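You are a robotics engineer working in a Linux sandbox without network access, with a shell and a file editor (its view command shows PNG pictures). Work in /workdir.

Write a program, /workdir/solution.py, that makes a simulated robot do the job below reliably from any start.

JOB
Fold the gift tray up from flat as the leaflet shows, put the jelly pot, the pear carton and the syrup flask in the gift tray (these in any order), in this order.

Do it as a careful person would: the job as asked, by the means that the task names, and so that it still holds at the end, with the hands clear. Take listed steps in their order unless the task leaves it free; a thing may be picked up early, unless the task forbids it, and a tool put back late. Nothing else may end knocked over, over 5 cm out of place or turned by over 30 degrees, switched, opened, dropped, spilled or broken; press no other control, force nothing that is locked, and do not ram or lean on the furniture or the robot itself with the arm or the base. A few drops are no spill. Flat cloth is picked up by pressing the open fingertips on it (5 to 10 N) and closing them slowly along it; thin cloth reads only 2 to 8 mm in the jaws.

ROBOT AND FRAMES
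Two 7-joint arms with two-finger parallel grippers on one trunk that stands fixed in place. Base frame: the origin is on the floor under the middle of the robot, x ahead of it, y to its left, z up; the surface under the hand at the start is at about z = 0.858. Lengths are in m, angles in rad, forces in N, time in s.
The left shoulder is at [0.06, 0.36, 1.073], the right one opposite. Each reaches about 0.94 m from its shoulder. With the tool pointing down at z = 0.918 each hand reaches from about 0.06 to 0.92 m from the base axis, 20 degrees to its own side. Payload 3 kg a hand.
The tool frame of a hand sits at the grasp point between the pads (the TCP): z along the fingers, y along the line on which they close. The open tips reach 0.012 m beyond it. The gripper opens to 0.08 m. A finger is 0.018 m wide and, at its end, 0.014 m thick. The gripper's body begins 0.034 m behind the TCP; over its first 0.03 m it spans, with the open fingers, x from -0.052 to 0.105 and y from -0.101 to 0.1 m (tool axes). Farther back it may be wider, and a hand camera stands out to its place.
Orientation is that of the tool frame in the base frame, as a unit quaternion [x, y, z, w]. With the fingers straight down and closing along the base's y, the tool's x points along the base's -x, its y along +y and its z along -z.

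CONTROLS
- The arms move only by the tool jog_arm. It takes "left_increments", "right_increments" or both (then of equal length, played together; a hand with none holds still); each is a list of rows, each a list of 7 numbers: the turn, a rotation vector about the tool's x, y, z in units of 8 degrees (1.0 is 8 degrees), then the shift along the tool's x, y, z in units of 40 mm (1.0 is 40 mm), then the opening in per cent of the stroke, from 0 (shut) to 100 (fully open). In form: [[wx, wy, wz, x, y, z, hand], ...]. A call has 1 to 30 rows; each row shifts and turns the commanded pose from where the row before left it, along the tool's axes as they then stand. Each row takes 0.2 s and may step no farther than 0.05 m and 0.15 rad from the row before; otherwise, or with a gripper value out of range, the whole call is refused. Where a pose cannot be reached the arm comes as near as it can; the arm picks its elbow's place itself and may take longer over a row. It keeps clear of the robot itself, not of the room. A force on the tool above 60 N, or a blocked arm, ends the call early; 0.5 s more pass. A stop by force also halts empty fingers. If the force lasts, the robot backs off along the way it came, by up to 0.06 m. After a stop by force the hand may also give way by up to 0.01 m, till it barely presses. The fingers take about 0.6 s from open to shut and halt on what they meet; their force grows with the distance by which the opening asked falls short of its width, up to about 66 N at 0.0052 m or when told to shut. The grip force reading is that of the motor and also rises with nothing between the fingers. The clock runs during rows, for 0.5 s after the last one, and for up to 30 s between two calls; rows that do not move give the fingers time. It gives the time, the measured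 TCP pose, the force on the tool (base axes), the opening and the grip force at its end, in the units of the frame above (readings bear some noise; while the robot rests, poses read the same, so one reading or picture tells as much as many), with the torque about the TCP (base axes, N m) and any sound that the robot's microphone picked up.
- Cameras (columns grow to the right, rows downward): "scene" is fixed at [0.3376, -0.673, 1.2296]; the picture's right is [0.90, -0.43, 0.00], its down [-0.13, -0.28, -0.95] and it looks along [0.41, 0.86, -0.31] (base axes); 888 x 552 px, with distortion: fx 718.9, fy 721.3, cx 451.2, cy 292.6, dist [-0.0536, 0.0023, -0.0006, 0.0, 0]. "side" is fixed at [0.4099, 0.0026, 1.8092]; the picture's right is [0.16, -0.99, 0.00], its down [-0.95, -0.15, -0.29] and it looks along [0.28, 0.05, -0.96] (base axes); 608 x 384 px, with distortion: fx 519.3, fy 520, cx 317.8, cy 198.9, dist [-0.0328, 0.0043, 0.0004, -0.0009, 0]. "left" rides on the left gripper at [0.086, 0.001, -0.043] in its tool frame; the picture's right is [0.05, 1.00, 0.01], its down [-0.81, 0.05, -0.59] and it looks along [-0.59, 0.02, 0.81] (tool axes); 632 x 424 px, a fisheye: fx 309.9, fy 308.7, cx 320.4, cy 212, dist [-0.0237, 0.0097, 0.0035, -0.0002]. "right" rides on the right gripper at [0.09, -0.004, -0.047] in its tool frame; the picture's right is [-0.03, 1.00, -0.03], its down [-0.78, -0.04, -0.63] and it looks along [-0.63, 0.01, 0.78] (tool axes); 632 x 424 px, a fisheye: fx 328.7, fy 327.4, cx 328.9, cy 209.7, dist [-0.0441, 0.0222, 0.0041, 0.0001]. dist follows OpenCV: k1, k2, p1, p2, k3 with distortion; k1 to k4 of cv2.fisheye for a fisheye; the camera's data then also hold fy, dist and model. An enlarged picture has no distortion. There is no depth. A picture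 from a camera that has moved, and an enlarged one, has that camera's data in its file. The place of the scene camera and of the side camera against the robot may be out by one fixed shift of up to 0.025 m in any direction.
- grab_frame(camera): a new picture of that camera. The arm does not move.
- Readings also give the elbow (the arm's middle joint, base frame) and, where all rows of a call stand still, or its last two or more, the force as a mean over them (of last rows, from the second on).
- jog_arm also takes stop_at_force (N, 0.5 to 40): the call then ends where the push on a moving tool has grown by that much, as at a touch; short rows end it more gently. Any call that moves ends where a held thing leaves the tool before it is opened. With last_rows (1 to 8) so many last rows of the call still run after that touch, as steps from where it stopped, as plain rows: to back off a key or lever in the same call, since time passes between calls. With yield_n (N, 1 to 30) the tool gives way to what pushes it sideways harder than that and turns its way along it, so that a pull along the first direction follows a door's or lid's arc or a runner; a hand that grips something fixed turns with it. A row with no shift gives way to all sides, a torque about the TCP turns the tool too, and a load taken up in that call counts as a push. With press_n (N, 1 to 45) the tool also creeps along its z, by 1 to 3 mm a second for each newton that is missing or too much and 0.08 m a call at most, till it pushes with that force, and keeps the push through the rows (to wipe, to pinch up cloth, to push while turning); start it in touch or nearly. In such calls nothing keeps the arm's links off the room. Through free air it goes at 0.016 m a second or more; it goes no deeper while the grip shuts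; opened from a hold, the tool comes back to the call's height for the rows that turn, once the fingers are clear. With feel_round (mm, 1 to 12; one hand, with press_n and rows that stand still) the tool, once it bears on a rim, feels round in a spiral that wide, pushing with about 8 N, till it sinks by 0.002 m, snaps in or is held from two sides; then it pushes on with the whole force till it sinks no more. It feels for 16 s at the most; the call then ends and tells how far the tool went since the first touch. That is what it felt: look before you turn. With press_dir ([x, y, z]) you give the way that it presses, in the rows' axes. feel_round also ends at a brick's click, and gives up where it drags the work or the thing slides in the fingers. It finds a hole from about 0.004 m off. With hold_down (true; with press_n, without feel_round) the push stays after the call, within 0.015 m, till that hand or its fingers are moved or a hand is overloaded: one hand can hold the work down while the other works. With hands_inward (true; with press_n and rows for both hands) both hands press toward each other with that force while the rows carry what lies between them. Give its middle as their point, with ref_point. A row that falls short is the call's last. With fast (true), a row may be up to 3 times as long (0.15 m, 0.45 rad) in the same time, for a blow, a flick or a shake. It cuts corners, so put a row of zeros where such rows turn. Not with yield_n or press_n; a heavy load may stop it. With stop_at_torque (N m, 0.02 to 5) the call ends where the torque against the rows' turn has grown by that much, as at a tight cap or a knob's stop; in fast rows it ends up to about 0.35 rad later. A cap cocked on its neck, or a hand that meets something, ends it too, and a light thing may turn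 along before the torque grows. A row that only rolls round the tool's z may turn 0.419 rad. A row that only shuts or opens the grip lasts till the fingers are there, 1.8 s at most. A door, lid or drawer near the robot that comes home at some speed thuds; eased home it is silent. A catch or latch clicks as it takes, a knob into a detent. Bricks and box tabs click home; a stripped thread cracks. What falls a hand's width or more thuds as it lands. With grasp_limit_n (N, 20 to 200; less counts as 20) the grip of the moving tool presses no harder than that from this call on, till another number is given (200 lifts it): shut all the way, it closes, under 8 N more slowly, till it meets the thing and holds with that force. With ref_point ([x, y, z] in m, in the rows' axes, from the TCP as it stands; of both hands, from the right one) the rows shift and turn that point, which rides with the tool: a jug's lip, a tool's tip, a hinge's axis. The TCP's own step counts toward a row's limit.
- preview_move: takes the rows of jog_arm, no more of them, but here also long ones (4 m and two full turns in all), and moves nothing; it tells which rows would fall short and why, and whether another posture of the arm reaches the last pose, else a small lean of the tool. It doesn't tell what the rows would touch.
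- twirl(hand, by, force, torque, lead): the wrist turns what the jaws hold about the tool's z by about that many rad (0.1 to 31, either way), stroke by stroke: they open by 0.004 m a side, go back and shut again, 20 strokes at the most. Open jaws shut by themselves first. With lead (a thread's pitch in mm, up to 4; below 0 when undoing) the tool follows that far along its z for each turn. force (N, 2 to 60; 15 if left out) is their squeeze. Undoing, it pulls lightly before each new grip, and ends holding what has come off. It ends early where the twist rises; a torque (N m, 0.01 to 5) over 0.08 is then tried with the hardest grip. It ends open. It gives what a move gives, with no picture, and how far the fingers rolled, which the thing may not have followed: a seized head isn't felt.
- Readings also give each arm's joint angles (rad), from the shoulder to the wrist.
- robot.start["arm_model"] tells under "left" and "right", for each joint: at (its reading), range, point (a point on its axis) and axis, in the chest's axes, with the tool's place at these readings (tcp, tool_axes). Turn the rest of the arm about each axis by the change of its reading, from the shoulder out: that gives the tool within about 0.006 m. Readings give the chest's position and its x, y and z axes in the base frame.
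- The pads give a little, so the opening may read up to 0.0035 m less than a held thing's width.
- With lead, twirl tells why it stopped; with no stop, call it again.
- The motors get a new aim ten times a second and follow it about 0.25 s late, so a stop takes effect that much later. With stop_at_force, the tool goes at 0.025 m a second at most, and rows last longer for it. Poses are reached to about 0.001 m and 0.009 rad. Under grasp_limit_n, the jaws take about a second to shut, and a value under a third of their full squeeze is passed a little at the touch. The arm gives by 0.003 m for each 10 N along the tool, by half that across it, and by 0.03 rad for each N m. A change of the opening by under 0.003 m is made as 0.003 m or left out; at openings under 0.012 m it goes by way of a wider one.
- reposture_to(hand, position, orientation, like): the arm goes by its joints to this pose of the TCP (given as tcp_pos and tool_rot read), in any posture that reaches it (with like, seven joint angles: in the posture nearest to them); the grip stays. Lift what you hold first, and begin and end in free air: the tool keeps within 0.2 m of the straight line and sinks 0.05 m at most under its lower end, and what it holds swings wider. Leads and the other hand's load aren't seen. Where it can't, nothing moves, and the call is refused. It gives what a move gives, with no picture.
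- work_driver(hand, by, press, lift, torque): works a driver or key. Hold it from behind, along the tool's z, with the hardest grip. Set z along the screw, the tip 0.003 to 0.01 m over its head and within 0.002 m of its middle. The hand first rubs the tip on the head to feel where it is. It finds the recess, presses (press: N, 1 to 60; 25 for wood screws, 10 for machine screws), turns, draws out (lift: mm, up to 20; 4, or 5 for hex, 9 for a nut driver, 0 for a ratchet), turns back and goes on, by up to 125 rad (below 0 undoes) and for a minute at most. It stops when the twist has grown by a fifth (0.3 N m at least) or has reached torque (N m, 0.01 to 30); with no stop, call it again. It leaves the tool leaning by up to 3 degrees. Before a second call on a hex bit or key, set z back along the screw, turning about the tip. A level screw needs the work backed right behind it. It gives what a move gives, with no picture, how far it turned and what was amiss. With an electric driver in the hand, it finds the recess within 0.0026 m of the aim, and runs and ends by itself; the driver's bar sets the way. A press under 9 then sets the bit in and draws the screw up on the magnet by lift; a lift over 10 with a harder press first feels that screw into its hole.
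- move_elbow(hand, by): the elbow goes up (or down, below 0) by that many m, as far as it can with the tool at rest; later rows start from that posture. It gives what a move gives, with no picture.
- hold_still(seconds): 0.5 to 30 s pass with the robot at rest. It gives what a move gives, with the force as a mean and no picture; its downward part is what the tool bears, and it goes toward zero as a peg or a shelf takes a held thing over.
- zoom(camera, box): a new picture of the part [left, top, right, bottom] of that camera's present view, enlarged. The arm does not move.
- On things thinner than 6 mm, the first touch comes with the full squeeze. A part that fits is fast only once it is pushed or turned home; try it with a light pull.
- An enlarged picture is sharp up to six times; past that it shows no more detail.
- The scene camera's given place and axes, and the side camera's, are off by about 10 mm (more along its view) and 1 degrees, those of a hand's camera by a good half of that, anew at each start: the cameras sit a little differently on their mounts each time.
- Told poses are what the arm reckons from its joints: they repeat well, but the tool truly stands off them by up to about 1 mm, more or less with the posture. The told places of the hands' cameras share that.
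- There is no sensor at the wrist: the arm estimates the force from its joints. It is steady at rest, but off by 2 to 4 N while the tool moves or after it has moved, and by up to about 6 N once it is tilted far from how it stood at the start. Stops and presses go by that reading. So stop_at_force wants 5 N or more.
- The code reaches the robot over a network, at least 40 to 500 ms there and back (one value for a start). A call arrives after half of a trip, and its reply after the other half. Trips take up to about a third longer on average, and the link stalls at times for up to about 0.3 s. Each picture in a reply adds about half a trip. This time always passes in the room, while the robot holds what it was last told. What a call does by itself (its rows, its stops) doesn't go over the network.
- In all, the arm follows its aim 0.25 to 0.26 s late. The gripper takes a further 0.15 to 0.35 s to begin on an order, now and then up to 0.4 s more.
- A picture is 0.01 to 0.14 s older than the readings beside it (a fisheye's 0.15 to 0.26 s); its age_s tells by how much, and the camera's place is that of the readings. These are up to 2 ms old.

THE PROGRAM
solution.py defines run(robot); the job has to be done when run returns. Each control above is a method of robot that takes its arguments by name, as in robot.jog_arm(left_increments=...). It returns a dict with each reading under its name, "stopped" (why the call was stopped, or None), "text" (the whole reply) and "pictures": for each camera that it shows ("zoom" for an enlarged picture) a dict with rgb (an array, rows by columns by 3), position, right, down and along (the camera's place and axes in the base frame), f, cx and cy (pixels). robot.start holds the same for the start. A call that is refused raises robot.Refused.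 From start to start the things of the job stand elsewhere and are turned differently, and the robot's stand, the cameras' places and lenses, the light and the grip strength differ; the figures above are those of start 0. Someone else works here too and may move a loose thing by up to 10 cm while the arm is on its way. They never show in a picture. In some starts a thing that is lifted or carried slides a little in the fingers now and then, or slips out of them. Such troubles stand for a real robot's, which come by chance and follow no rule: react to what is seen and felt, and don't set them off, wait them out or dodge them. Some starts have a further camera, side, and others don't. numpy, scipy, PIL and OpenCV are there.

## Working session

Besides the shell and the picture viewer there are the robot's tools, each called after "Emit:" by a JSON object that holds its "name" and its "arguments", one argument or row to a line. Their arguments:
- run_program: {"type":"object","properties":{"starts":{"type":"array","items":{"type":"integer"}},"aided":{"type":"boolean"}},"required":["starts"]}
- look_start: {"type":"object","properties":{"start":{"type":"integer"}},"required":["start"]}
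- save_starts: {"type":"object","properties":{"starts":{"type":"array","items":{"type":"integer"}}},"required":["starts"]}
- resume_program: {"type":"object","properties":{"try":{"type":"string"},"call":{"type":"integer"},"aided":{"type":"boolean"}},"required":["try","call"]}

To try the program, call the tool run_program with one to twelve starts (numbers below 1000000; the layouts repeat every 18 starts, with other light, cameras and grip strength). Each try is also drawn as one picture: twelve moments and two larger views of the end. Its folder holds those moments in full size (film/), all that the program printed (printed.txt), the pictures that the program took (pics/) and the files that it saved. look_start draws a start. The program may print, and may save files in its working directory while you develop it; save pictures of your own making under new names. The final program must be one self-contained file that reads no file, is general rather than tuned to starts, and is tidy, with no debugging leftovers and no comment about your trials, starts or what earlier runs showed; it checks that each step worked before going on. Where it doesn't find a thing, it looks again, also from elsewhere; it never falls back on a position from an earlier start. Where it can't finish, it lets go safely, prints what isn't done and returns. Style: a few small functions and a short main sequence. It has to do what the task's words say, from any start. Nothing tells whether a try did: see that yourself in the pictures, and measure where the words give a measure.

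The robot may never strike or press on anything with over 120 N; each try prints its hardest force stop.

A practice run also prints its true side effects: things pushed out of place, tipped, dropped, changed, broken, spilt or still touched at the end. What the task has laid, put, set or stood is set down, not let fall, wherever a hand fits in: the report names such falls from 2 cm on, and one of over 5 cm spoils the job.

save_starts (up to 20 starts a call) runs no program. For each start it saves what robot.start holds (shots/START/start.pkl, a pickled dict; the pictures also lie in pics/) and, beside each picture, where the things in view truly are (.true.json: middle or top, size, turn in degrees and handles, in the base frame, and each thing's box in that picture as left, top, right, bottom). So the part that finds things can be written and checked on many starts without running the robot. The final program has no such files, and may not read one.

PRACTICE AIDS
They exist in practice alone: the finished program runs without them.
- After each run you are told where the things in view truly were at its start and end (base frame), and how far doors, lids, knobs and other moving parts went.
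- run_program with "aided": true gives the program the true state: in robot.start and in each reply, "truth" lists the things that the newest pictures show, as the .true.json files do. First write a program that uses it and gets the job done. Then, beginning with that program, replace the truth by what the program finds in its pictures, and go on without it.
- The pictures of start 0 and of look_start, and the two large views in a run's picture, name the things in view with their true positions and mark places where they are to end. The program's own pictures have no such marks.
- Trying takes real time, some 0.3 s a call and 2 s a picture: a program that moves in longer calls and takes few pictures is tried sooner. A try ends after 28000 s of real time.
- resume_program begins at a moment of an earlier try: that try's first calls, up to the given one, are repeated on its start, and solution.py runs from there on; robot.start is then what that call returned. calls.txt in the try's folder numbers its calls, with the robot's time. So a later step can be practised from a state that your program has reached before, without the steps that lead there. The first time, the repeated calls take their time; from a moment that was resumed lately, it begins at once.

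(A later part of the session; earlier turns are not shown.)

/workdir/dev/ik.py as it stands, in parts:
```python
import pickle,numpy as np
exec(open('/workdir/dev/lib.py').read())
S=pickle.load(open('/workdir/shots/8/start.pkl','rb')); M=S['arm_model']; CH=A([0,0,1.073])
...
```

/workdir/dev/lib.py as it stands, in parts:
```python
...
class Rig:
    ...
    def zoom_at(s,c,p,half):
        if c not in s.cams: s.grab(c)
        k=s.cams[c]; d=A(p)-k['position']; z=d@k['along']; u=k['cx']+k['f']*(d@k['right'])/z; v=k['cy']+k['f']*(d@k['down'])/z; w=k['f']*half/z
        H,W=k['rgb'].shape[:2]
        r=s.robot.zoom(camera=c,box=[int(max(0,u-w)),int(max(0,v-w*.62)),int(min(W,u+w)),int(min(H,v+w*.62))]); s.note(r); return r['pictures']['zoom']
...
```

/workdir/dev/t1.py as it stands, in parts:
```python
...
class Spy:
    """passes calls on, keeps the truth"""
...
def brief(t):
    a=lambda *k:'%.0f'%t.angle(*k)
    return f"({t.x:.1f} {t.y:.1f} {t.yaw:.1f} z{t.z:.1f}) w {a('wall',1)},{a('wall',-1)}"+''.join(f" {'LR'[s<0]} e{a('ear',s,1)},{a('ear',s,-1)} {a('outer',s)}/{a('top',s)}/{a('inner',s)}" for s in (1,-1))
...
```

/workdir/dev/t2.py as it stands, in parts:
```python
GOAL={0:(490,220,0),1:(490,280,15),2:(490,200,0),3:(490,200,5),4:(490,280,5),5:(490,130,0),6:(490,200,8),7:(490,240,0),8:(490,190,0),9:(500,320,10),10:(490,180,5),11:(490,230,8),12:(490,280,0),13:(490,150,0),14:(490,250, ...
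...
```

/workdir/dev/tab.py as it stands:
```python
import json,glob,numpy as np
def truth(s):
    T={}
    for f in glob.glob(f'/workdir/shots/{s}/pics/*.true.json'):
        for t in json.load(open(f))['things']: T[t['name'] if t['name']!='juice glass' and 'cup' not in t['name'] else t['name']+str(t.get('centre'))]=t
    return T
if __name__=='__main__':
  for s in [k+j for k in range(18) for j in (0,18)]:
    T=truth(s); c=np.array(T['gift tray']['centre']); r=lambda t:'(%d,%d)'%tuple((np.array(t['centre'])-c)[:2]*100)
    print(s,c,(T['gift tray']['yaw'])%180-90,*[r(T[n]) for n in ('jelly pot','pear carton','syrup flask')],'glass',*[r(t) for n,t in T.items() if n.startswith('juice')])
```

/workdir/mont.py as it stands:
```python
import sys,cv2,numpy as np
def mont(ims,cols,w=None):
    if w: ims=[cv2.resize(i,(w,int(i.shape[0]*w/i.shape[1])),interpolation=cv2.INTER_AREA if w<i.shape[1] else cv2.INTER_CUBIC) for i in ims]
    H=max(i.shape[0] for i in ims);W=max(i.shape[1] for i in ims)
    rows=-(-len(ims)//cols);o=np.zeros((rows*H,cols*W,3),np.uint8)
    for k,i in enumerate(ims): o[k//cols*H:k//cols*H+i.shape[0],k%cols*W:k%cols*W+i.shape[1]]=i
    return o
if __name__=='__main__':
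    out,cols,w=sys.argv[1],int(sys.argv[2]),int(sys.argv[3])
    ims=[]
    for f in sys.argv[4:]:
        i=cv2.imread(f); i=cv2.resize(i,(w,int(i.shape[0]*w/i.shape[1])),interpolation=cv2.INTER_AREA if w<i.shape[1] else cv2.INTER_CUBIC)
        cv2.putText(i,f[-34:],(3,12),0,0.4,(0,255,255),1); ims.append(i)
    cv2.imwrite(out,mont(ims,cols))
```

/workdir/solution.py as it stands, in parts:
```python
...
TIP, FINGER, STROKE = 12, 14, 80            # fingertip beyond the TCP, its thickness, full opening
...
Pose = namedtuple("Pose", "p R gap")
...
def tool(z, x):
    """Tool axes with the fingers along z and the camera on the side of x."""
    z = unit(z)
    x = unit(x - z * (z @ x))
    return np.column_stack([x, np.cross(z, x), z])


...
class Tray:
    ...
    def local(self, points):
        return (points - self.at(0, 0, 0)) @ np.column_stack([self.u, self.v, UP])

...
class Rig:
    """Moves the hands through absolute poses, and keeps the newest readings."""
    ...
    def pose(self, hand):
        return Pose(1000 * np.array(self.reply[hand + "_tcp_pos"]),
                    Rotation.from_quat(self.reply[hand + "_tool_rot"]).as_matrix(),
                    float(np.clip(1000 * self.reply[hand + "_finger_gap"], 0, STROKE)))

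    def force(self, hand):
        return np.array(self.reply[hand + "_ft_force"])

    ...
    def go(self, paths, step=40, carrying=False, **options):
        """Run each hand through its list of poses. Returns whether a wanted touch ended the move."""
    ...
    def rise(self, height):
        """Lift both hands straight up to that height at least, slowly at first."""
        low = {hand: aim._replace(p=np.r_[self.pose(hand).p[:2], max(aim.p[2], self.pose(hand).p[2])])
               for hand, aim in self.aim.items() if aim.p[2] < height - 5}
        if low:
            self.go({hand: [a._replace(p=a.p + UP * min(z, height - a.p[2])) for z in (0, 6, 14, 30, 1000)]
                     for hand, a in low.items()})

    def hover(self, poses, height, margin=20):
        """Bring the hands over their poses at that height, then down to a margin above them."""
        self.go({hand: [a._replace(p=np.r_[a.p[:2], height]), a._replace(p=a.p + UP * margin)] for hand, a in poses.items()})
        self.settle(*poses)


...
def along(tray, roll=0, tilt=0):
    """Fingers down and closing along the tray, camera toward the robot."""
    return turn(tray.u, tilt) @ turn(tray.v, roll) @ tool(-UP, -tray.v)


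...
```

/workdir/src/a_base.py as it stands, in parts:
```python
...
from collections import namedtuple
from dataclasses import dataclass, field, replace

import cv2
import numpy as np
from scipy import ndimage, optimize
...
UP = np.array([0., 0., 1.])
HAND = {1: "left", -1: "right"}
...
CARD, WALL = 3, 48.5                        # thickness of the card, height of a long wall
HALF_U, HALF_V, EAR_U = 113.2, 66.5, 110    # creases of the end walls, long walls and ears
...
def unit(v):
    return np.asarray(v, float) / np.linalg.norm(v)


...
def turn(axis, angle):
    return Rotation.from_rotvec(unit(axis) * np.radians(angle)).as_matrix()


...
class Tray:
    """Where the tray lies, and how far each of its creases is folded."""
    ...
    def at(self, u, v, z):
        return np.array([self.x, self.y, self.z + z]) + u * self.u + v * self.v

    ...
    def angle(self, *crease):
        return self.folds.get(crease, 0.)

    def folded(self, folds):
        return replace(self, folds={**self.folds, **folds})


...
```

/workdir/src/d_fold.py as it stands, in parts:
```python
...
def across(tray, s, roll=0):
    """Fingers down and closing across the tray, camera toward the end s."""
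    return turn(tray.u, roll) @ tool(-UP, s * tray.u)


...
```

View /workdir/v/a.png

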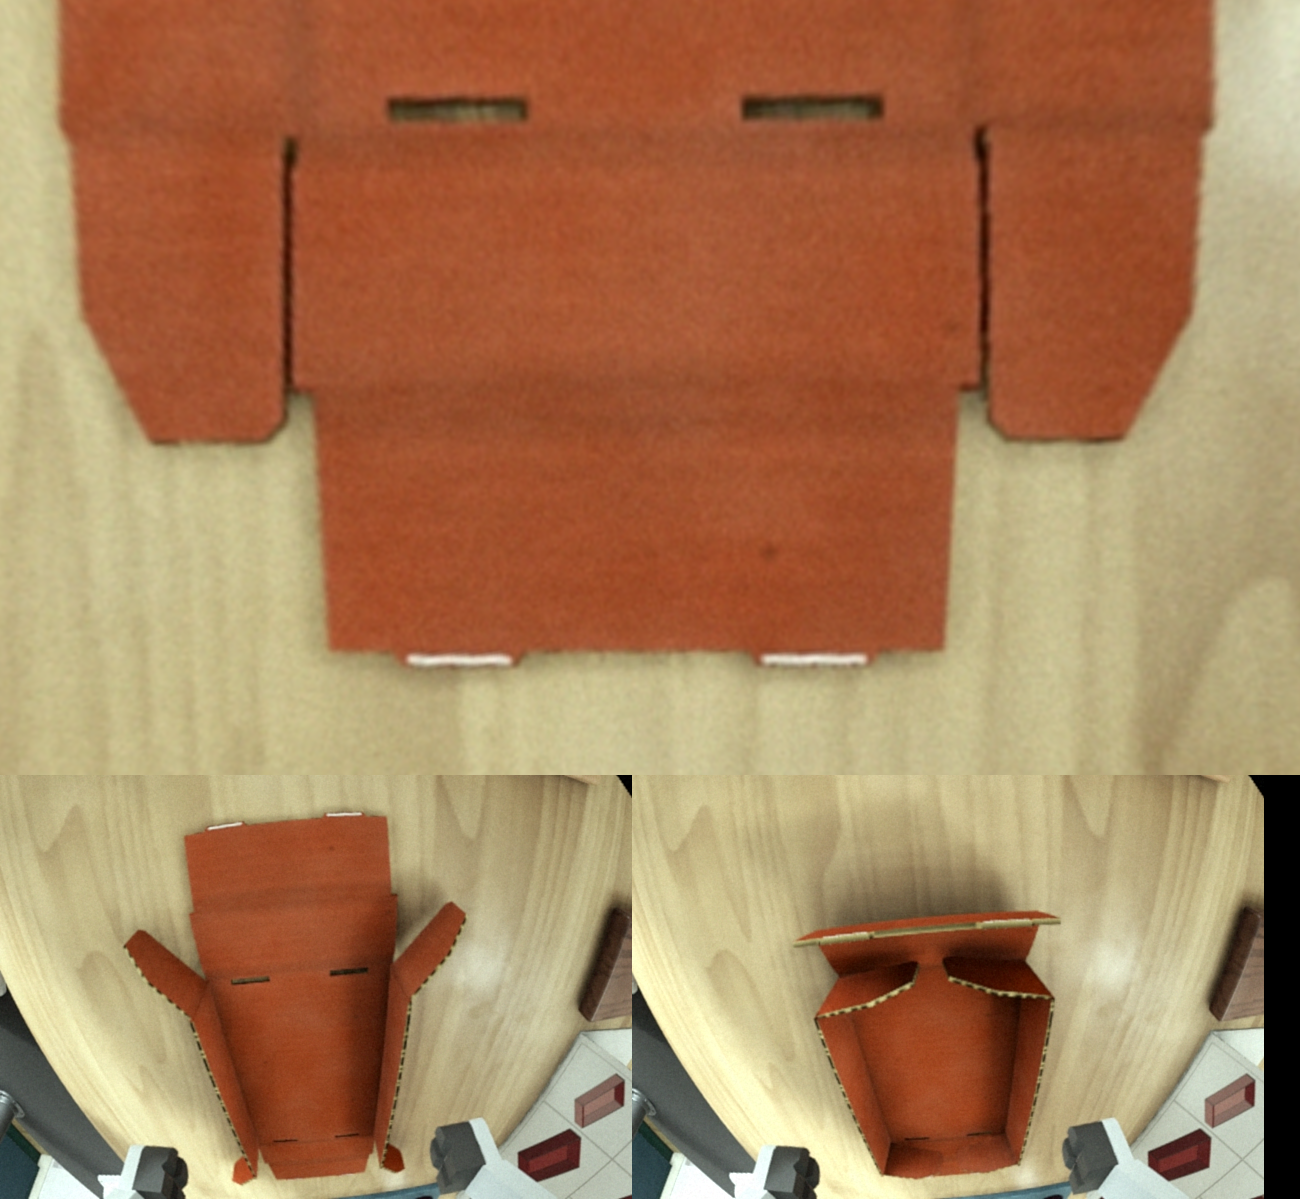

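```bash
cd /workdir && cat > src/b_see.py <<'E'


# ---------------------------------------------------------------- seeing the tray

# A quarter of the flat blank's edges as (u, v) corners, with the creases that each run swings on.
EDGES = [((), [(104, 23), (104, 48)][::-1]), ((), [(109, 23), (109, 48)]),
         (("wall",), [(0, 115), (110, 115)]),
         (("ear", "wall"), [(111, 113), (148, 111), (172.5, 97.5), (172.5, 74)]),
         (("outer",), [(112, 0), (112, 66)]), (("outer",), [(118, 68.5), (162, 68.5)]),
         (("top", "outer"), [(160, 0), (160, 64)]),
         (("inner", "top", "outer"), [(168, 64.3), (214.7, 61.6), (214.7, 50)]),
         (("inner", "top", "outer"), [(214.7, 21), (214.7, 0)])]
CREASE_U = {"ear": EAR_U, "outer": HALF_U, "top": 161.2, "inner": 168}


class View:
    """A hand camera's picture. Its mount error is a shift and a turn in the camera's own axes."""

    def __init__(self, hand, picture, mount):
        self.hand, self.lens = hand, picture
        self.rgb = cv2.GaussianBlur(np.asarray(picture["rgb"], np.float32), (0, 0), .8) + 4
        self.red = self.rgb[..., 0] / (self.rgb[..., 0] + self.rgb[..., 1])
        self.remount(mount)

    def remount(self, mount):
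        told = np.column_stack([self.lens[axis] for axis in ("right", "down", "along")])
        self.p = 1000 * np.array(self.lens["position"]) + told @ mount[:3]
        self.R = told @ Rotation.from_rotvec(mount[3:], degrees=True).as_matrix()

    def pixels(self, points):
        x, y, z = np.moveaxis((points - self.p) @ self.R, -1, 0)
        r = np.hypot(x, y) + 1e-9
        t = np.arctan2(r, z)
        scale = t * np.polyval([*self.lens["dist"][::-1], 1], t * t) / r
        return np.stack([self.lens["cx"] + self.lens["f"] * scale * x, self.lens["cy"] + self.lens["fy"] * scale * y], -1)


def sample(image, pixels):
    """The image's values at those pixels; NaN outside it."""
    flat = pixels.reshape(-1, 2).astype(np.float32)
    grid = np.resize(flat, (len(flat) // 1024 + 1, 1024, 2))
    values = cv2.remap(image, grid, None, cv2.INTER_LINEAR, borderValue=[np.nan] * 4)
    return values.reshape(-1, *image.shape[2:])[:len(flat)].reshape(pixels.shape[:-1] + image.shape[2:])


def crease_of(panel, s, w):
    return {"wall": (panel, w), "ear": (panel, s, w)}.get(panel, (panel, s))


@cache
def flat_edges(spacing):
    """Along the flat blank's edges: a point, one just beyond the edge and one just over the card."""
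    runs = []
    for (panels, corners), s, w in product(EDGES, (1, -1), (1, -1)):
        triples = []
        for a, b in zip(np.array(corners, float), corners[1:]):
            n = max(1, round(np.linalg.norm(b - a) / spacing))
            out = np.cross(UP, unit([*(b - a), 0]))
            triples += [np.r_[a + t * (b - a), 0] + [0 * UP, out, UP] for t in (np.arange(n) + .5) / n]
        runs.append(([crease_of(panel, s, w) for panel in panels], np.array(triples) * [s, w, 1]))
    return runs


def edges(tray, spacing=5):
    """Points on the card's edges as it is folded now, the ways out of the card, and its normals."""
    runs = []
    for creases, triples in flat_edges(spacing):
        for crease in creases:
            way = crease[1] * np.eye(3)[int(crease[0] == "wall")]
            pivot = way * CREASE_U.get(crease[0], HALF_V)
            triples = (triples - pivot) @ turn([way[1], -way[0], 0], tray.angle(*crease)).T + pivot
        runs.append(triples)
    points, beyond, over = np.moveaxis(np.concatenate(runs) @ [tray.u, tray.v, UP], 1, 0)
    return points + tray.at(0, 0, CARD / 2), beyond - points, over - points


def on_face(view, points, normals):
    return points + CARD / 2 * normals * np.sign(((view.p - points) * normals).sum(-1, keepdims=True))


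def contrast(views, tray, reach, shifts=np.zeros((1, 3))):
    """How well the red ends at the card's edges, from 0 to 1, for each shift of the tray."""
    points, outs, normals = edges(tray, 5 if reach < 5 else 20)
    drops = []
    for view in views:
        face = on_face(view, points, normals) + shifts[:, None]
        drops.append(sample(view.red, view.pixels(face - reach * outs)) - sample(view.red, view.pixels(face + reach * outs)))
    return np.nan_to_num(np.clip(np.array(drops) / .08, -1, 1)).mean((0, 2))


def search_tray(views, tray, span, swing):
    """Try all places within span of the guess, turned by up to swing."""
    for step in (12, 4):
        ticks = step * np.arange(-(span // step), span // step + 1)
        shifts = np.array(list(product(ticks, ticks, [0])))
        yaws = tray.yaw + np.arange(-swing, swing + 1, step / 2)
        scores = np.array([contrast(views, replace(tray, yaw=yaw), 1.3 * step, shifts) for yaw in yaws])
        i, j = np.unravel_index(scores.argmax(), scores.shape)
        tray, span, swing = replace(tray, x=tray.x + shifts[j, 0], y=tray.y + shifts[j, 1], yaw=yaws[i]), 20, 8
    return tray


def search_folds(views, tray, choices):
    """Take the set of fold angles that fits the pictures best."""
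    return max((tray.folded(folds) for folds in choices), key=lambda option: contrast(views, option, 2)[0])


def match_edges(view, tray, reach):
    """For the edge points that show: their numbers, the pixels where the red ends, and the way across."""
    points, outs, normals = edges(tray)
    face = on_face(view, points, normals)
    pixels = view.pixels(face)
    way = (view.pixels(face + np.cross(outs, normals)) - pixels) @ [[0, 1], [-1, 0]]
    way /= np.linalg.norm(way, axis=1, keepdims=True) + 1e-9
    spread = (way * (view.pixels(face + outs) - pixels)).sum(1, keepdims=True)
    way *= np.sign(spread)
    offsets = np.arange(-reach, reach + .1, .25)
    line = pixels[:, None] + offsets[:, None] * way[:, None]
    drop = np.nan_to_num(sample(view.red, line - 1.5 * way[:, None]) - sample(view.red, line + 1.5 * way[:, None]))
    best = drop.argmax(1)
    seen = np.flatnonzero((drop.max(1) > .04) & (abs(offsets[best]) < reach) & (abs(spread[:, 0]) > .15))
    return seen, line[seen, best[seen]], way[seen]


def fit_tray(views, tray, creases=(), mounts=None):
    """Fit the tray's place and those creases to the edges seen; with mounts, correct these as well."""
    hands = list(mounts or ())
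    guess = np.array([tray.x, tray.y, tray.yaw, *(tray.angle(*crease) for crease in creases), *np.zeros(6 * len(hands))])
    leeway = np.array([20] * (3 + len(creases)) + [4, 4, 4, .5, .5, .5] * len(hands))

    def model(x):
        for hand, mount in zip(hands, x[3 + len(creases):].reshape(-1, 6)):
            mounts[hand] = mount
        for view in views if hands else ():
            view.remount(mounts[view.hand])
        return Tray(*x[:3], tray.z, {**tray.folds, **dict(zip(creases, x[3:]))})

    def misses(x):
        points, _, normals = edges(model(x))
        return np.concatenate([((view.pixels(on_face(view, points[seen], normals[seen])) - pixels) * way).sum(1)
                               for view, (seen, pixels, way) in zip(views, matches)] + [(x - guess) / leeway])

    x = guess
    for reach in (16, 10, 6, 4, 3) if hands else (8, 4, 3):
        matches = [match_edges(view, model(x), reach) for view in views]
        x = optimize.least_squares(misses, x, loss="cauchy", f_scale=reach / 5, x_scale=leeway, max_nfev=12).x
    return model(x)
E
python3 - <<'E'
s=open('/workdir/src/a_base.py').read()
s=s.replace("from dataclasses import dataclass, field, replace\n","from dataclasses import dataclass, field, replace\nfrom functools import cache\nfrom itertools import product\n")
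open('/workdir/src/a_base.py','w').write(s)
E
cat > dev/vv.py <<'E'
import pickle,sys,time,glob
sys.path[:0]=['/workdir','/workdir/dev']
from mont import mont
for f in sorted(glob.glob('/workdir/src/*.py')): exec(compile(open(f).read(),f,'exec'))
exec(open('/workdir/dev/t1.py').read())
def draw(v,t,z=2):
    im=cv2.resize(np.ascontiguousarray(v.lens['rgb'][...,::-1]),None,fx=z,fy=z,interpolation=cv2.INTER_CUBIC)
    P,O,N=edges(t); px=v.pixels(on_face(v,P,N)); seen,q,_=match_edges(v,t,3)
    for i,p in enumerate(px): cv2.circle(im,tuple(int(round(x)) for x in np.clip((p+.5)*z-.5,-9,9999)),1,(0,255,0) if i in seen else (255,0,0),-1)
    return im
E
cat > dev/v1.py <<'E'
exec(open('/workdir/dev/vv.py').read())
for r in ('056_start2','056_start16','056_start9'):
    L=pickle.load(open(f'runs/{r}/log.pkl','rb')); fl=[e for e in L if e['tag']=='flat'][-3:]
    M={h:np.zeros(6) for h in HAND.values()}
    V=lambda e:[View(h,e['pics'][h],M[h]) for h in M]
    T=Tray(**fl[-1]['tray']); vs=sum((V(e) for e in fl),[]); t0=time.time()
    t=search_tray(vs,replace(T,x=T.x+20,y=T.y-13,yaw=T.yaw+7),48,12); t=fit_tray(vs,t,mounts=M)
    print(r,brief(t)[:30],brief(T)[:30],M,'%.1fs'%(time.time()-t0),contrast(vs,t,2))
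    P,O,N=edges(t); lab=np.concatenate([[i//4]*len(x[1]) for i,x in enumerate(flat_edges(5))]); R=[]
    for v in vs:
        seen,q,w=match_edges(v,t,3); f=on_face(v,P,N)[seen]; d=((q-v.pixels(f))*w).sum(1); mm=d/((v.pixels(f+O[seen])-v.pixels(f))*w).sum(1)
        R+=list(zip(lab[seen],np.round(abs(O[seen]@t.u),1),mm)); print('   ',v.hand,len(seen),'%.2f %.2f'%(np.median(d),np.median(abs(d))),end='')
    R=np.array(R); print('\n   ',{(int(a),float(b)):round(float(np.median(R[(R[:,0]==a)&(R[:,1]==b),2])),2) for a,b in sorted(set(map(tuple,R[:,:2])))})
    for e in L:
        if e['tag']=='flat': continue
        T=Tray(**e['tray']); vs=V(e); t0=time.time(); g=replace(T,x=T.x+20,y=T.y-13,yaw=T.yaw+7,folds={k:a+np.random.uniform(-4,4) for k,a in T.folds.items() if abs(a)>3})
        t=search_tray(vs,g,108,30); t=fit_tray(vs,t,list(g.folds))
        print('  ',e['tag'],np.array([t.x-T.x,t.y-T.y,t.yaw-T.yaw]),np.array([t.angle(*k)-T.angle(*k) for k in sorted(g.folds)]).round(),'%.2f %.1fs'%(contrast(vs,t,2)[0],time.time()-t0))
E
python3 dev/v1.py
```

```text
056_start2 (493.0 199.6 0.2 z855.5) w 0,0 (493.0 200.0 -0.0 z855.5) w 0, {'left': array([ 3.8, -3.9, -2.5, -0.2, -0.2, -0.4]), 'right': array([ 0.1, -0.8,  0.3,  0.3,  0.6,  0.1])} 1.0s [0.6]
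    left 259 0.00 0.25    right 260 0.00 0.50    left 233 0.00 0.50    right 245 -0.25 0.50    left 258 0.00 0.25    right 272 0.00 0.50
    {(0, 1.0): 0.82, (1, 1.0): 0.2, (2, 0.0): 0.0, (3, 0.1): 0.0, (3, 0.5): -0.36, (3, 1.0): 0.18, (4, 1.0): 1.17, (5, 0.0): -1.6, (7, 0.1): -0.5, (7, 1.0): 0.16, (8, 1.0): 0.0}
   crease [-0.1 -1.5  0.3] [2.] 0.63 0.2s
   crease [-0.4 -1.4  0.2] [ 1. -0.] 0.62 0.2s
   fold [-0.1 -1.6  0.2] [-1. -0. -0. -0.] 0.60 0.3s
   fold [ 0.1 -1.4 -0. ] [ 0.  0. -1. -1. -0. -0.] 0.58 0.4s
   walls [-0.3 -0.5 -0. ] [ 2.  0. -0. -1.  0. -0.] 0.54 0.3s
   walls [-0.1 -0.5 -0.1] [-1. -1. -1. -1. -1. -1.] 0.59 0.3s
   ears [-0.3 -0.6  0.1] [-1. -1.  0. -0. -1. -1.] 0.57 0.3s
   ears [ 0.1 -1.  -0. ] [-0. -0.  0. -0. -1. -1.] 0.50 0.3s
   raise [-0.3 -1.  -0. ] [ -1.  -1.  -0.  -1. -17.  -1.  18.  -1.  -1.] 0.54 0.4s
   lock [-0.2 -0.3  0. ] [-1. -1.  0. -1.  1.  1.  8. -0. -1.] 0.46 0.4s
   raise [-0.1 -1.8  0. ] [  1.   1. -31. -29.   1.  -1.   2.  -1. -14.  11.  -0.  -1.] 0.41 0.6s
   lock [-0.   1.6 -0.1] [-37. -36. -29. -27. -10.   1.  -2.   4.  -6.   5.  -1.  -0.] 0.43 0.6s
056_start16 (493.3 149.7 4.6 z863.5) w 0,0 (494.0 150.2 4.7 z863.5) w 0,0 {'left': array([ -1.1,   0.5, -12.3,   0.1,  -0. ,  -0. ]), 'right': array([ 0.7, -0.4,  6.2,  0.1, -0.2,  0.5])} 0.8s [0.6]
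    left 258 0.00 0.25    right 265 0.00 0.25    left 286 -0.25 0.50    right 284 -0.25 0.50    left 269 0.00 0.25    right 280 0.00 0.25
    {(0, 1.0): 0.7, (1, 1.0): 0.23, (2, 0.0): 0.0, (3, 0.1): -0.24, (3, 0.5): -0.21, (3, 1.0): 0.59, (4, 1.0): 1.48, (5, 0.0): -1.05, (7, 0.1): -0.46, (7, 1.0): 0.09, (8, 1.0): 0.0}
   crease [-0.7 -0.5  0. ] [2.] 0.61 0.2s
   crease [-0.3 -0.4 -0.3] [1. 1.] 0.62 0.2s
   fold [-0.3 -0.5  0.1] [-1. -0. -0.  2.] 0.60 0.2s
   fold [-0.3 -0.3 -0.1] [-0. -0. -0. -1. -0. -0.] 0.57 0.3s
   walls [-0.9  0.2 -0.2] [ 0. -0. -0. -2.  0.  0.] 0.50 0.3s
   walls [-0.5  0.1 -0.1] [-1. -0. -0. -1. -0. -0.] 0.56 0.3s
   ears [-0.3 -0.3 -0.2] [-0. -1. -0. -0. -1. -1.] 0.54 0.3s
   ears [-0.6 -0.3  0. ] [-0. -1. -1. -0. -1. -0.] 0.46 0.3s
   raise [-0.3 -0.3 -0. ] [-1. -1. -0. -0.  3. -0. -0.] 0.48 0.3s
   raise [-0.4  0.2  0. ] [ -0.  -1.  -0.  -0. -23.  -3.  25.  -0.  -0.] 0.48 0.4s
   lock [-0.4 -0.1 -0.1] [ -0.  -1. -29. -35.  -2.   1.  11.  -0.  -0.] 0.46 0.5s
   raise [-0.5 -0.7 -0.2] [  0.  -0. -29.   3.   2.  -3.   0.  12.  -0.  -1.] 0.46 0.4s
   raise [-0.6 -1.1 -0. ] [  0.  -0.   1.   1. -12.   3.   1.  -1.  11.   5.  -0.  -0.] 0.40 0.5s
   lock [-0.2 -1.2  0.1] [  2. -26.  -2.   3.  -4.  -2.   3.  -1.  12.  13.  -0.  -0.] 0.41 0.6s
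056_start9 (505.4 319.2 4.1 z861.5) w 0,0 (505.4 319.2 4.2 z861.5) w 0,0 {'left': array([ 2.5,  1.7, -2.1, -0.1, -0.2,  0.4]), 'right': array([ 3.2,  6.6, -8.4,  0.4, -0.1, -0.3])} 0.8s [0.6]
    left 256 0.00 0.25    right 258 0.00 0.50    left 282 -0.25 0.50    right 231 -0.25 0.75    left 255 0.00 0.25    right 232 0.00 0.50
    {(0, 1.0): 0.62, (1, 1.0): 0.2, (2, 0.0): 0.0, (3, 0.1): -0.23, (3, 0.5): -0.2, (3, 1.0): 0.78, (4, 1.0): 0.81, (5, 0.0): -1.35, (7, 0.1): -0.41, (7, 1.0): 0.18, (8, 1.0): 0.59}
   crease [-0.1 -0.4 -0. ] [2.] 0.58 0.2s
   crease [ 0.1 -0.4  0.1] [0. 1.] 0.58 0.2s
   fold [-0.1 -0.5  0. ] [-1.  0. -1.  2.] 0.57 0.3s
   fold [ 0.  -0.4 -0. ] [-1.  2. -0. -2. -1. -0.] 0.54 0.3s
   walls [-0.1  0.4 -0. ] [ 2.  1.  0. -1. -0. -1.] 0.54 0.4s
   walls [-0.2  0.1 -0.1] [-1.  0.  0. -2. -1. -1.] 0.59 0.4s
   ears [0.  0.1 0. ] [-1. -0.  0. -0. -1. -1.] 0.55 0.3s
```

```bash
cd /workdir && python3 - <<'E'
s=open('src/b_see.py').read()
a=s.index("EDGES = ["); b=s.index("CREASE_U =")
s=s[:a]+'''EDGES = {(): [[(104.7, 48), (104.7, 23)], [(108.8, 23), (108.8, 48)]],
         ("wall",): [[(0, 115), (110, 115)]],
         ("ear", "wall"): [[(111, 112.8), (148, 110.8), (173, 97), (173, 74)]],
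         ("outer",): [[(113, 0), (113, 20)], [(113, 51), (113, 66)], [(118, 68.3), (162, 68.3)]],
         ("top", "outer"): [[(160, 0), (160, 64)]],
         ("inner", "top", "outer"): [[(168, 64), (215, 61.2), (215, 50)], [(215, 21), (215, 0)]]}
'''+s[b:]
s=s.replace('''    for (panels, corners), s, w in product(EDGES, (1, -1), (1, -1)):
        triples = []
        for a, b in zip(np.array(corners, float), corners[1:]):''','''    for panels, s, w in product(EDGES, (1, -1), (1, -1)):
        triples = []
        for a, b in (side for corners in EDGES[panels] for side in zip(np.array(corners), corners[1:])):''')
s=s.replace("with the creases that each run swings on","listed by the creases that they swing on")
open('src/b_see.py','w').write(s)
E
cat > dev/v2.py <<'E'
exec(open('/workdir/dev/vv.py').read())
L=pickle.load(open(f'runs/056_start2/log.pkl','rb')); fl=[e for e in L if e['tag']=='flat'][-3:]
M={h:np.zeros(6) for h in HAND.values()}
V=lambda e:[View(h,e['pics'][h],M[h]) for h in M]
T=Tray(**fl[-1]['tray']); vs=sum((V(e) for e in fl),[]); t=fit_tray(vs,T,mounts=M); ims=[]
for e in L[-2:]:
    T=Tray(**e['tray']); vs=V(e); t=fit_tray(vs,T); print(brief(t),brief(T)[:20]); ims+=[draw(v,T)[150:,220:1050] for v in vs]
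cv2.imwrite('v/a.png',mont(ims,2))
E
python3 dev/v2.py
```

```text
(508.2 200.8 -0.0 z855.5) w 88,88 L e90,90 89/83/96 R e81,81 30/10/30 (508.2 202.0 -0.0 z8
(509.2 201.2 -0.2 z855.5) w 89,89 L e90,90 89/83/96 R e90,90 90/80/99 (509.4 202.0 -0.2 z8
```

View /workdir/v/a.png

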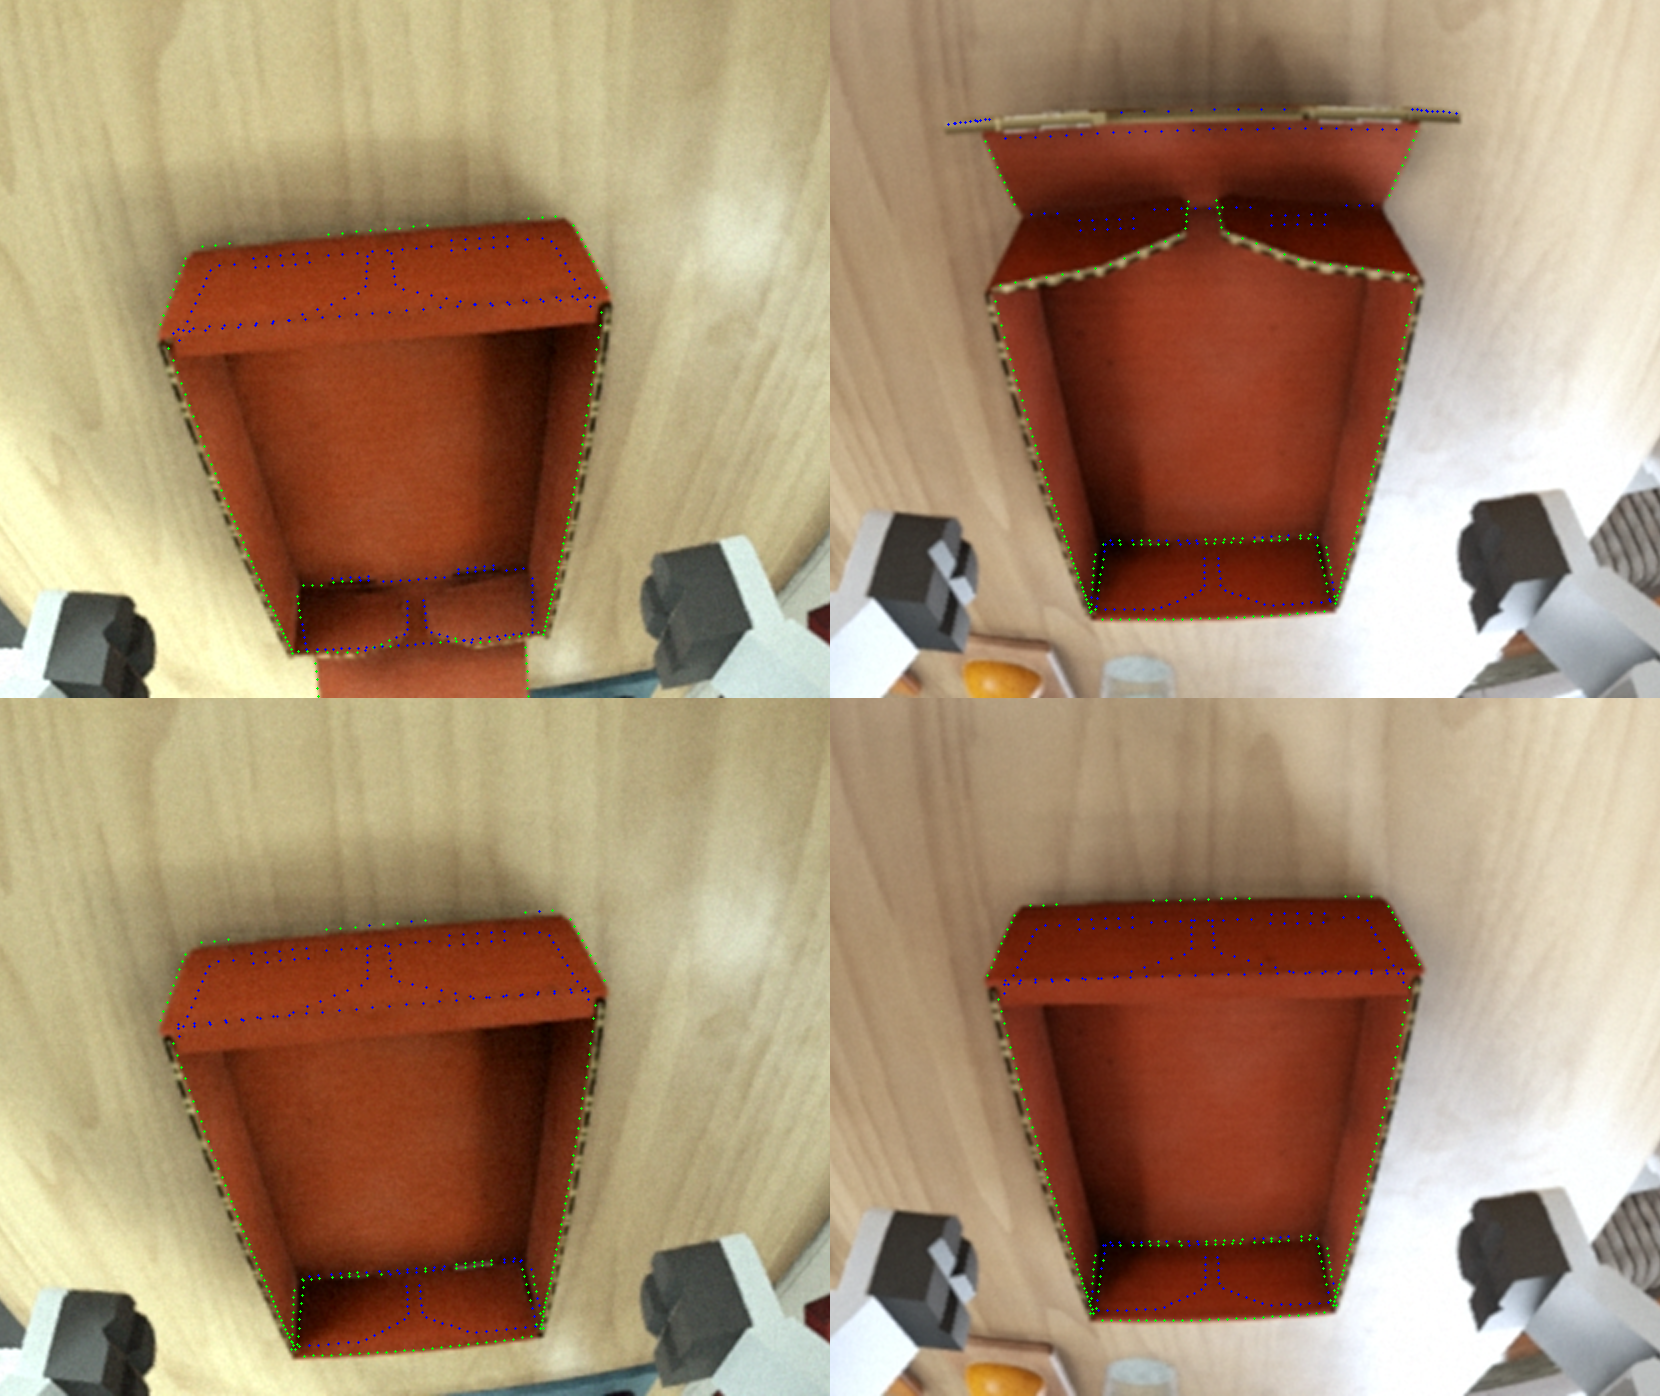

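```bash
cd /workdir && cat dev/ik.py; python3 - <<'E'
exec(open('/workdir/dev/vv.py').read())
from tab import truth
o=[]
for s in range(36):
    st=pickle.load(open(f'shots/{s}/start.pkl','rb')); T=truth(s)['gift tray']; M={h:np.zeros(6) for h in HAND.values()}
    vs=[View(h,st['pictures'][h],M[h]) for h in M]; t=search_tray(vs,Tray(620,150,0,860),264,90); t=fit_tray(vs,t,mounts=M)
    o.append([t.x-1000*T['centre'][0],t.y-1000*T['centre'][1],(t.yaw-T['yaw'])%180-90,100*contrast(vs,t,2)[0],*(1000*np.r_[st['left_tcp_pos'],st['right_tcp_pos']])])
o=np.array(o); print(o.min(0),o.max(0),sep='\n')
print(st['arm_model']['right'])
E
```

```text
import pickle,numpy as np
exec(open('/workdir/dev/lib.py').read())
S=pickle.load(open('/workdir/shots/8/start.pkl','rb')); M=S['arm_model']; CH=A([0,0,1.073])
def fk(h,q):
    m=M[h]; R=np.eye(3); t=np.zeros(3); P=[];X=[]
    for i in range(7):
        p=A(m['point'][i]); a=A(m['axis'][i]); P.append(R@p+t+CH); X.append(R@a)
        r=Rot.from_rotvec(a*(q[i]-m['at'][i])).as_matrix(); t=t+R@(p-r@p); R=R@r
    return R@A(m['tcp'])+t+CH,R@A(m['tool_axes']).T,A(P),A(X)
def ik(h,p,R,q=None):
    q=A(M[h]['at']) if q is None else q.copy(); p0,R0,_,_=fk(h,q); w=Rot.from_matrix(R@R0.T).as_rotvec()
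    for k in range(40):
        t=min(1,(k+1)/25); pp=p0+(p-p0)*t; RR=Rot.from_rotvec(w*t).as_matrix()@R0
        a,B,P,X=fk(h,q); J=np.vstack([np.cross(X,a-P).T,X.T*.3]); e=np.r_[pp-a,.3*Rot.from_matrix(RR@B.T).as_rotvec()]
        Ji=J.T@np.linalg.inv(J@J.T+1e-5*np.eye(6)); n=np.zeros(7); n[2]=-.1*q[2]*(k<35)
        q=q+Ji@e+n-Ji@(J@n)
    r=A(M[h]['range']); m=np.minimum(q-r[:,0],r[:,1]-q)
    return q,m,np.linalg.norm(fk(h,q)[0]-p)
if __name__=='__main__':
  for c in ((.5,0),(.6,.1),(.5,.2),(.6,.22),(.47,.3)):
    for yaw in (0,15):
      F=Frame(c,turn(UP,yaw)@A([0,1,0]),.86); o=''
      for t in (0,15,25,45):
        R=tool(F.d(np.tan(np.radians(t)),0,-1),F.u)
        q,m,e=ik('right',F(-.03,-.085,.02),R); o+=f' t{t}: j{m.argmin()+1} {np.degrees(m.min()):.0f} e={e*1000:.0f}'
      print(c,yaw,o)
[ -12.9   -6.    -0.9   37.3  429.7  115.7 1094.9  494.  -337.7 1084.3]
[   7.8    5.     0.7   66.5  655.   400.4 1197.2  685.3  -53.6 1202.7]
{'at': [0.0, -0.13125, 0.06266, 2.12564, 0.0089, 1.14738, 0.05847], 'range': [[-2.86234, 2.86234], [-1.72788, 1.72788], [-2.86234, 2.86234], [0.10472, 3.03687], [-2.86234, 2.86234], [-0.57596, 3.12414], [-3.64774, 2.07694]], 'point': [[0.06, -0.36, 0.0], [0.06, -0.36, 0.0], [0.0186, -0.36, 0.3133], [0.1003, -0.3548, 0.3241], [0.4835, -0.3316, 0.2414], [0.4835, -0.3316, 0.2414], [0.5713, -0.3265, 0.1343]], 'axis': [[0.0, 0.0, 1.0], [-0.0001, 1.0, 0.0], [-0.1309, 0.0, 0.9914], [-0.0621, 0.998, -0.0082], [0.91, 0.0533, -0.4112], [-0.0585, 0.9983, 0.0], [-0.0004, -0.0001, -1.0]], 'slides': [False, False, False, False, False, False, False], 'tcp': [0.5713, -0.3265, 0.0343], 'tool_axes': [[-1.0, 0.0, 0.0004], [0.0, 1.0, -0.0001], [-0.0004, -0.0001, -1.0]]}
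```

```bash
cd /workdir && grep -v '^ *\.\?$' runs/056_start9/printed.txt | tail -6 | cut -c1-330; python3 -c "
import pickle
print(pickle.load(open('shots/8/start.pkl','rb'))['arm_model']['left']['range'])"
```

```text
     65 l[145.1 -46.3  76.8] F[-1.2 -1.3 -1.7] g0 r[-70.4 -79.4  23.2] F[-2.1 -3.8 16.9] g79 (519.4 320.6 1.8 z861.5) w 82,76 L e78,74 0/0/-0 R e-34,-20 0/0/0
     66 l[144.7 -45.9 149.2] F[ 2.1 -1.6 -1.3] g0 r[-70.8 -78.4 149.7] F[-0.2 -1.  -0.9] g80 (519.6 320.6 1.8 z861.5) w 82,77 L e78,74 0/0/-0 R e-34,-20 0/0/0
     67 l[139.7   0.9 169.7] F[-0.2 -0.8  1.8] g80 r[-140.3    0.3  169.9] F[ 1.1 -1.  -0.1] g80 (519.6 320.6 1.8 z861.5) w 82,77 L e78,74 0/0/-0 R e-34,-20 0/0/0
LOOK ears 69 (519.6 320.6 1.8 z861.5) w 82,77 L e78,74 0/0/-0 R e-34,-20 0/0/0
  ! 70 right hand out of reach, approached as far as the arm can: row 3 (row 3: the arm is stretched; short by 0.02 m and 0.0 rad)
TROUBLE a pose is out of reach [0.159, -0.328, -0.223, 2.545, -0.089, 1.124, -1.539] [0.731, 1.114, 0.225, 0.468, -0.204, 1.567, -0.766]
[[-2.86234, 2.86234], [-1.72788, 1.72788], [-2.86234, 2.86234], [0.10472, 3.03687], [-2.86234, 2.86234], [-0.57596, 3.12414], [-3.64774, 2.07694]]
```

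```bash
cd /workdir && cat > dev/t4.py <<'E'
def stretch(hand,p,R):
    d=np.array([60,360 if hand=='left' else -360,1073])-p+207*R[:,2]; a=d@R[:,2]
    return np.hypot(a,np.sqrt(d@d-a*a)-88)
def run(robot):
    spy=Spy(robot); rig=Rig(spy); log=[]
    D=tool(-UP,np.array([-1.,0,0]))
    def snap(tag,hs=('left','right')):
        rs={h:spy.grab_frame(camera=h) for h in hs}
        log.append(dict(tag=tag,tray=vars(spy.tray()),pics={h:rs[h]['pictures'][h] for h in rs},pose={h:tuple(rig.pose(h)) for h in rs},T=dict(spy.T),all=[t for h in rs for t in rs[h]['truth']]))
    try:
        P=lambda x,y,R=D:[Pose(np.array([x,y,1150.]),R,80)]
        for l,r in (((400,560),(420,20)),((420,300),(400,-280)),((560,130),(560,-330))):
            rig.go({'left':P(*l),'right':P(*r)}); snap('survey')
        c=1000*np.array(spy.T['pear carton']['centre']); t=spy.tray()
        rig.go({'left':P(450,400)})
        for dx,dy in ((-40,-90),(-40,90),(70,0)):
            p=np.array([c[0]+dx,c[1]+dy,t.z+250]); out=unit([p[0]-60,p[1]+360,0])
            while stretch('right',p,D)>690: p=p-5*out
            rig.go({'right':[Pose(p,D,80)]}); snap('items',['right'])
        C={0:(638,159),1:(554,249),2:(557,203),3:(634,166),4:(735,206),5:(670,102),6:(619,161),7:(604,211),8:(597,71),9:(541,284),10:(682,187),11:(665,236),12:(663,200),13:(593,121),14:(599,205),15:(578,204),16:(594,168),17:(612,-2)}
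        k=min(C,key=lambda k:np.hypot(C[k][0]-t.x,C[k][1]-t.y)); G=np.array(GOAL[k],float)
        Q=lambda t,z:Pose(t.at(0,0,CARD+TIP+z),along(t),80)
        rig.go({'right':P(450,-300)})
        rig.hover({'left':Q(t,0)},t.z+220); rig.go({'left':[Q(t,-20)]},step=4,stop_at_force=8)
        z=t.local(rig.pose('left').p)[2]-CARD-TIP; f=rig.force('left')
        rig.go({'left':[Q(t,z-4)]}); z2=t.local(rig.pose('left').p)[2]-CARD-TIP; f2=rig.force('left')
        a=np.array([t.x,t.y,t.yaw]); rig.go({'left':[Q(Tray(*(a+(G-a)*f),t.z),z-4) for f in np.linspace(0,1,13)[1:]]},step=20)
        z3=t.local(rig.pose('left').p)[2]-CARD-TIP; f3=rig.force('left')
        rig.rise(t.z+250); snap('dragged',['left']); e=spy.tray()
        print('DRAG',k,'touch %.1f %.1f %.1f'%(z,z2,z3),f,f2,f3,'move',G-a,'left',G-[e.x,e.y,e.yaw])
    except Trouble as e: print('TROUBLE',e)
    finally:
        pickle.dump(log,open('log.pkl','wb')); print(' '*3000+'.')
E
(cat src/*.py dev/t1.py; head -1 dev/t2.py; cat dev/t4.py) > solution.py
```

```text
(no output)
```

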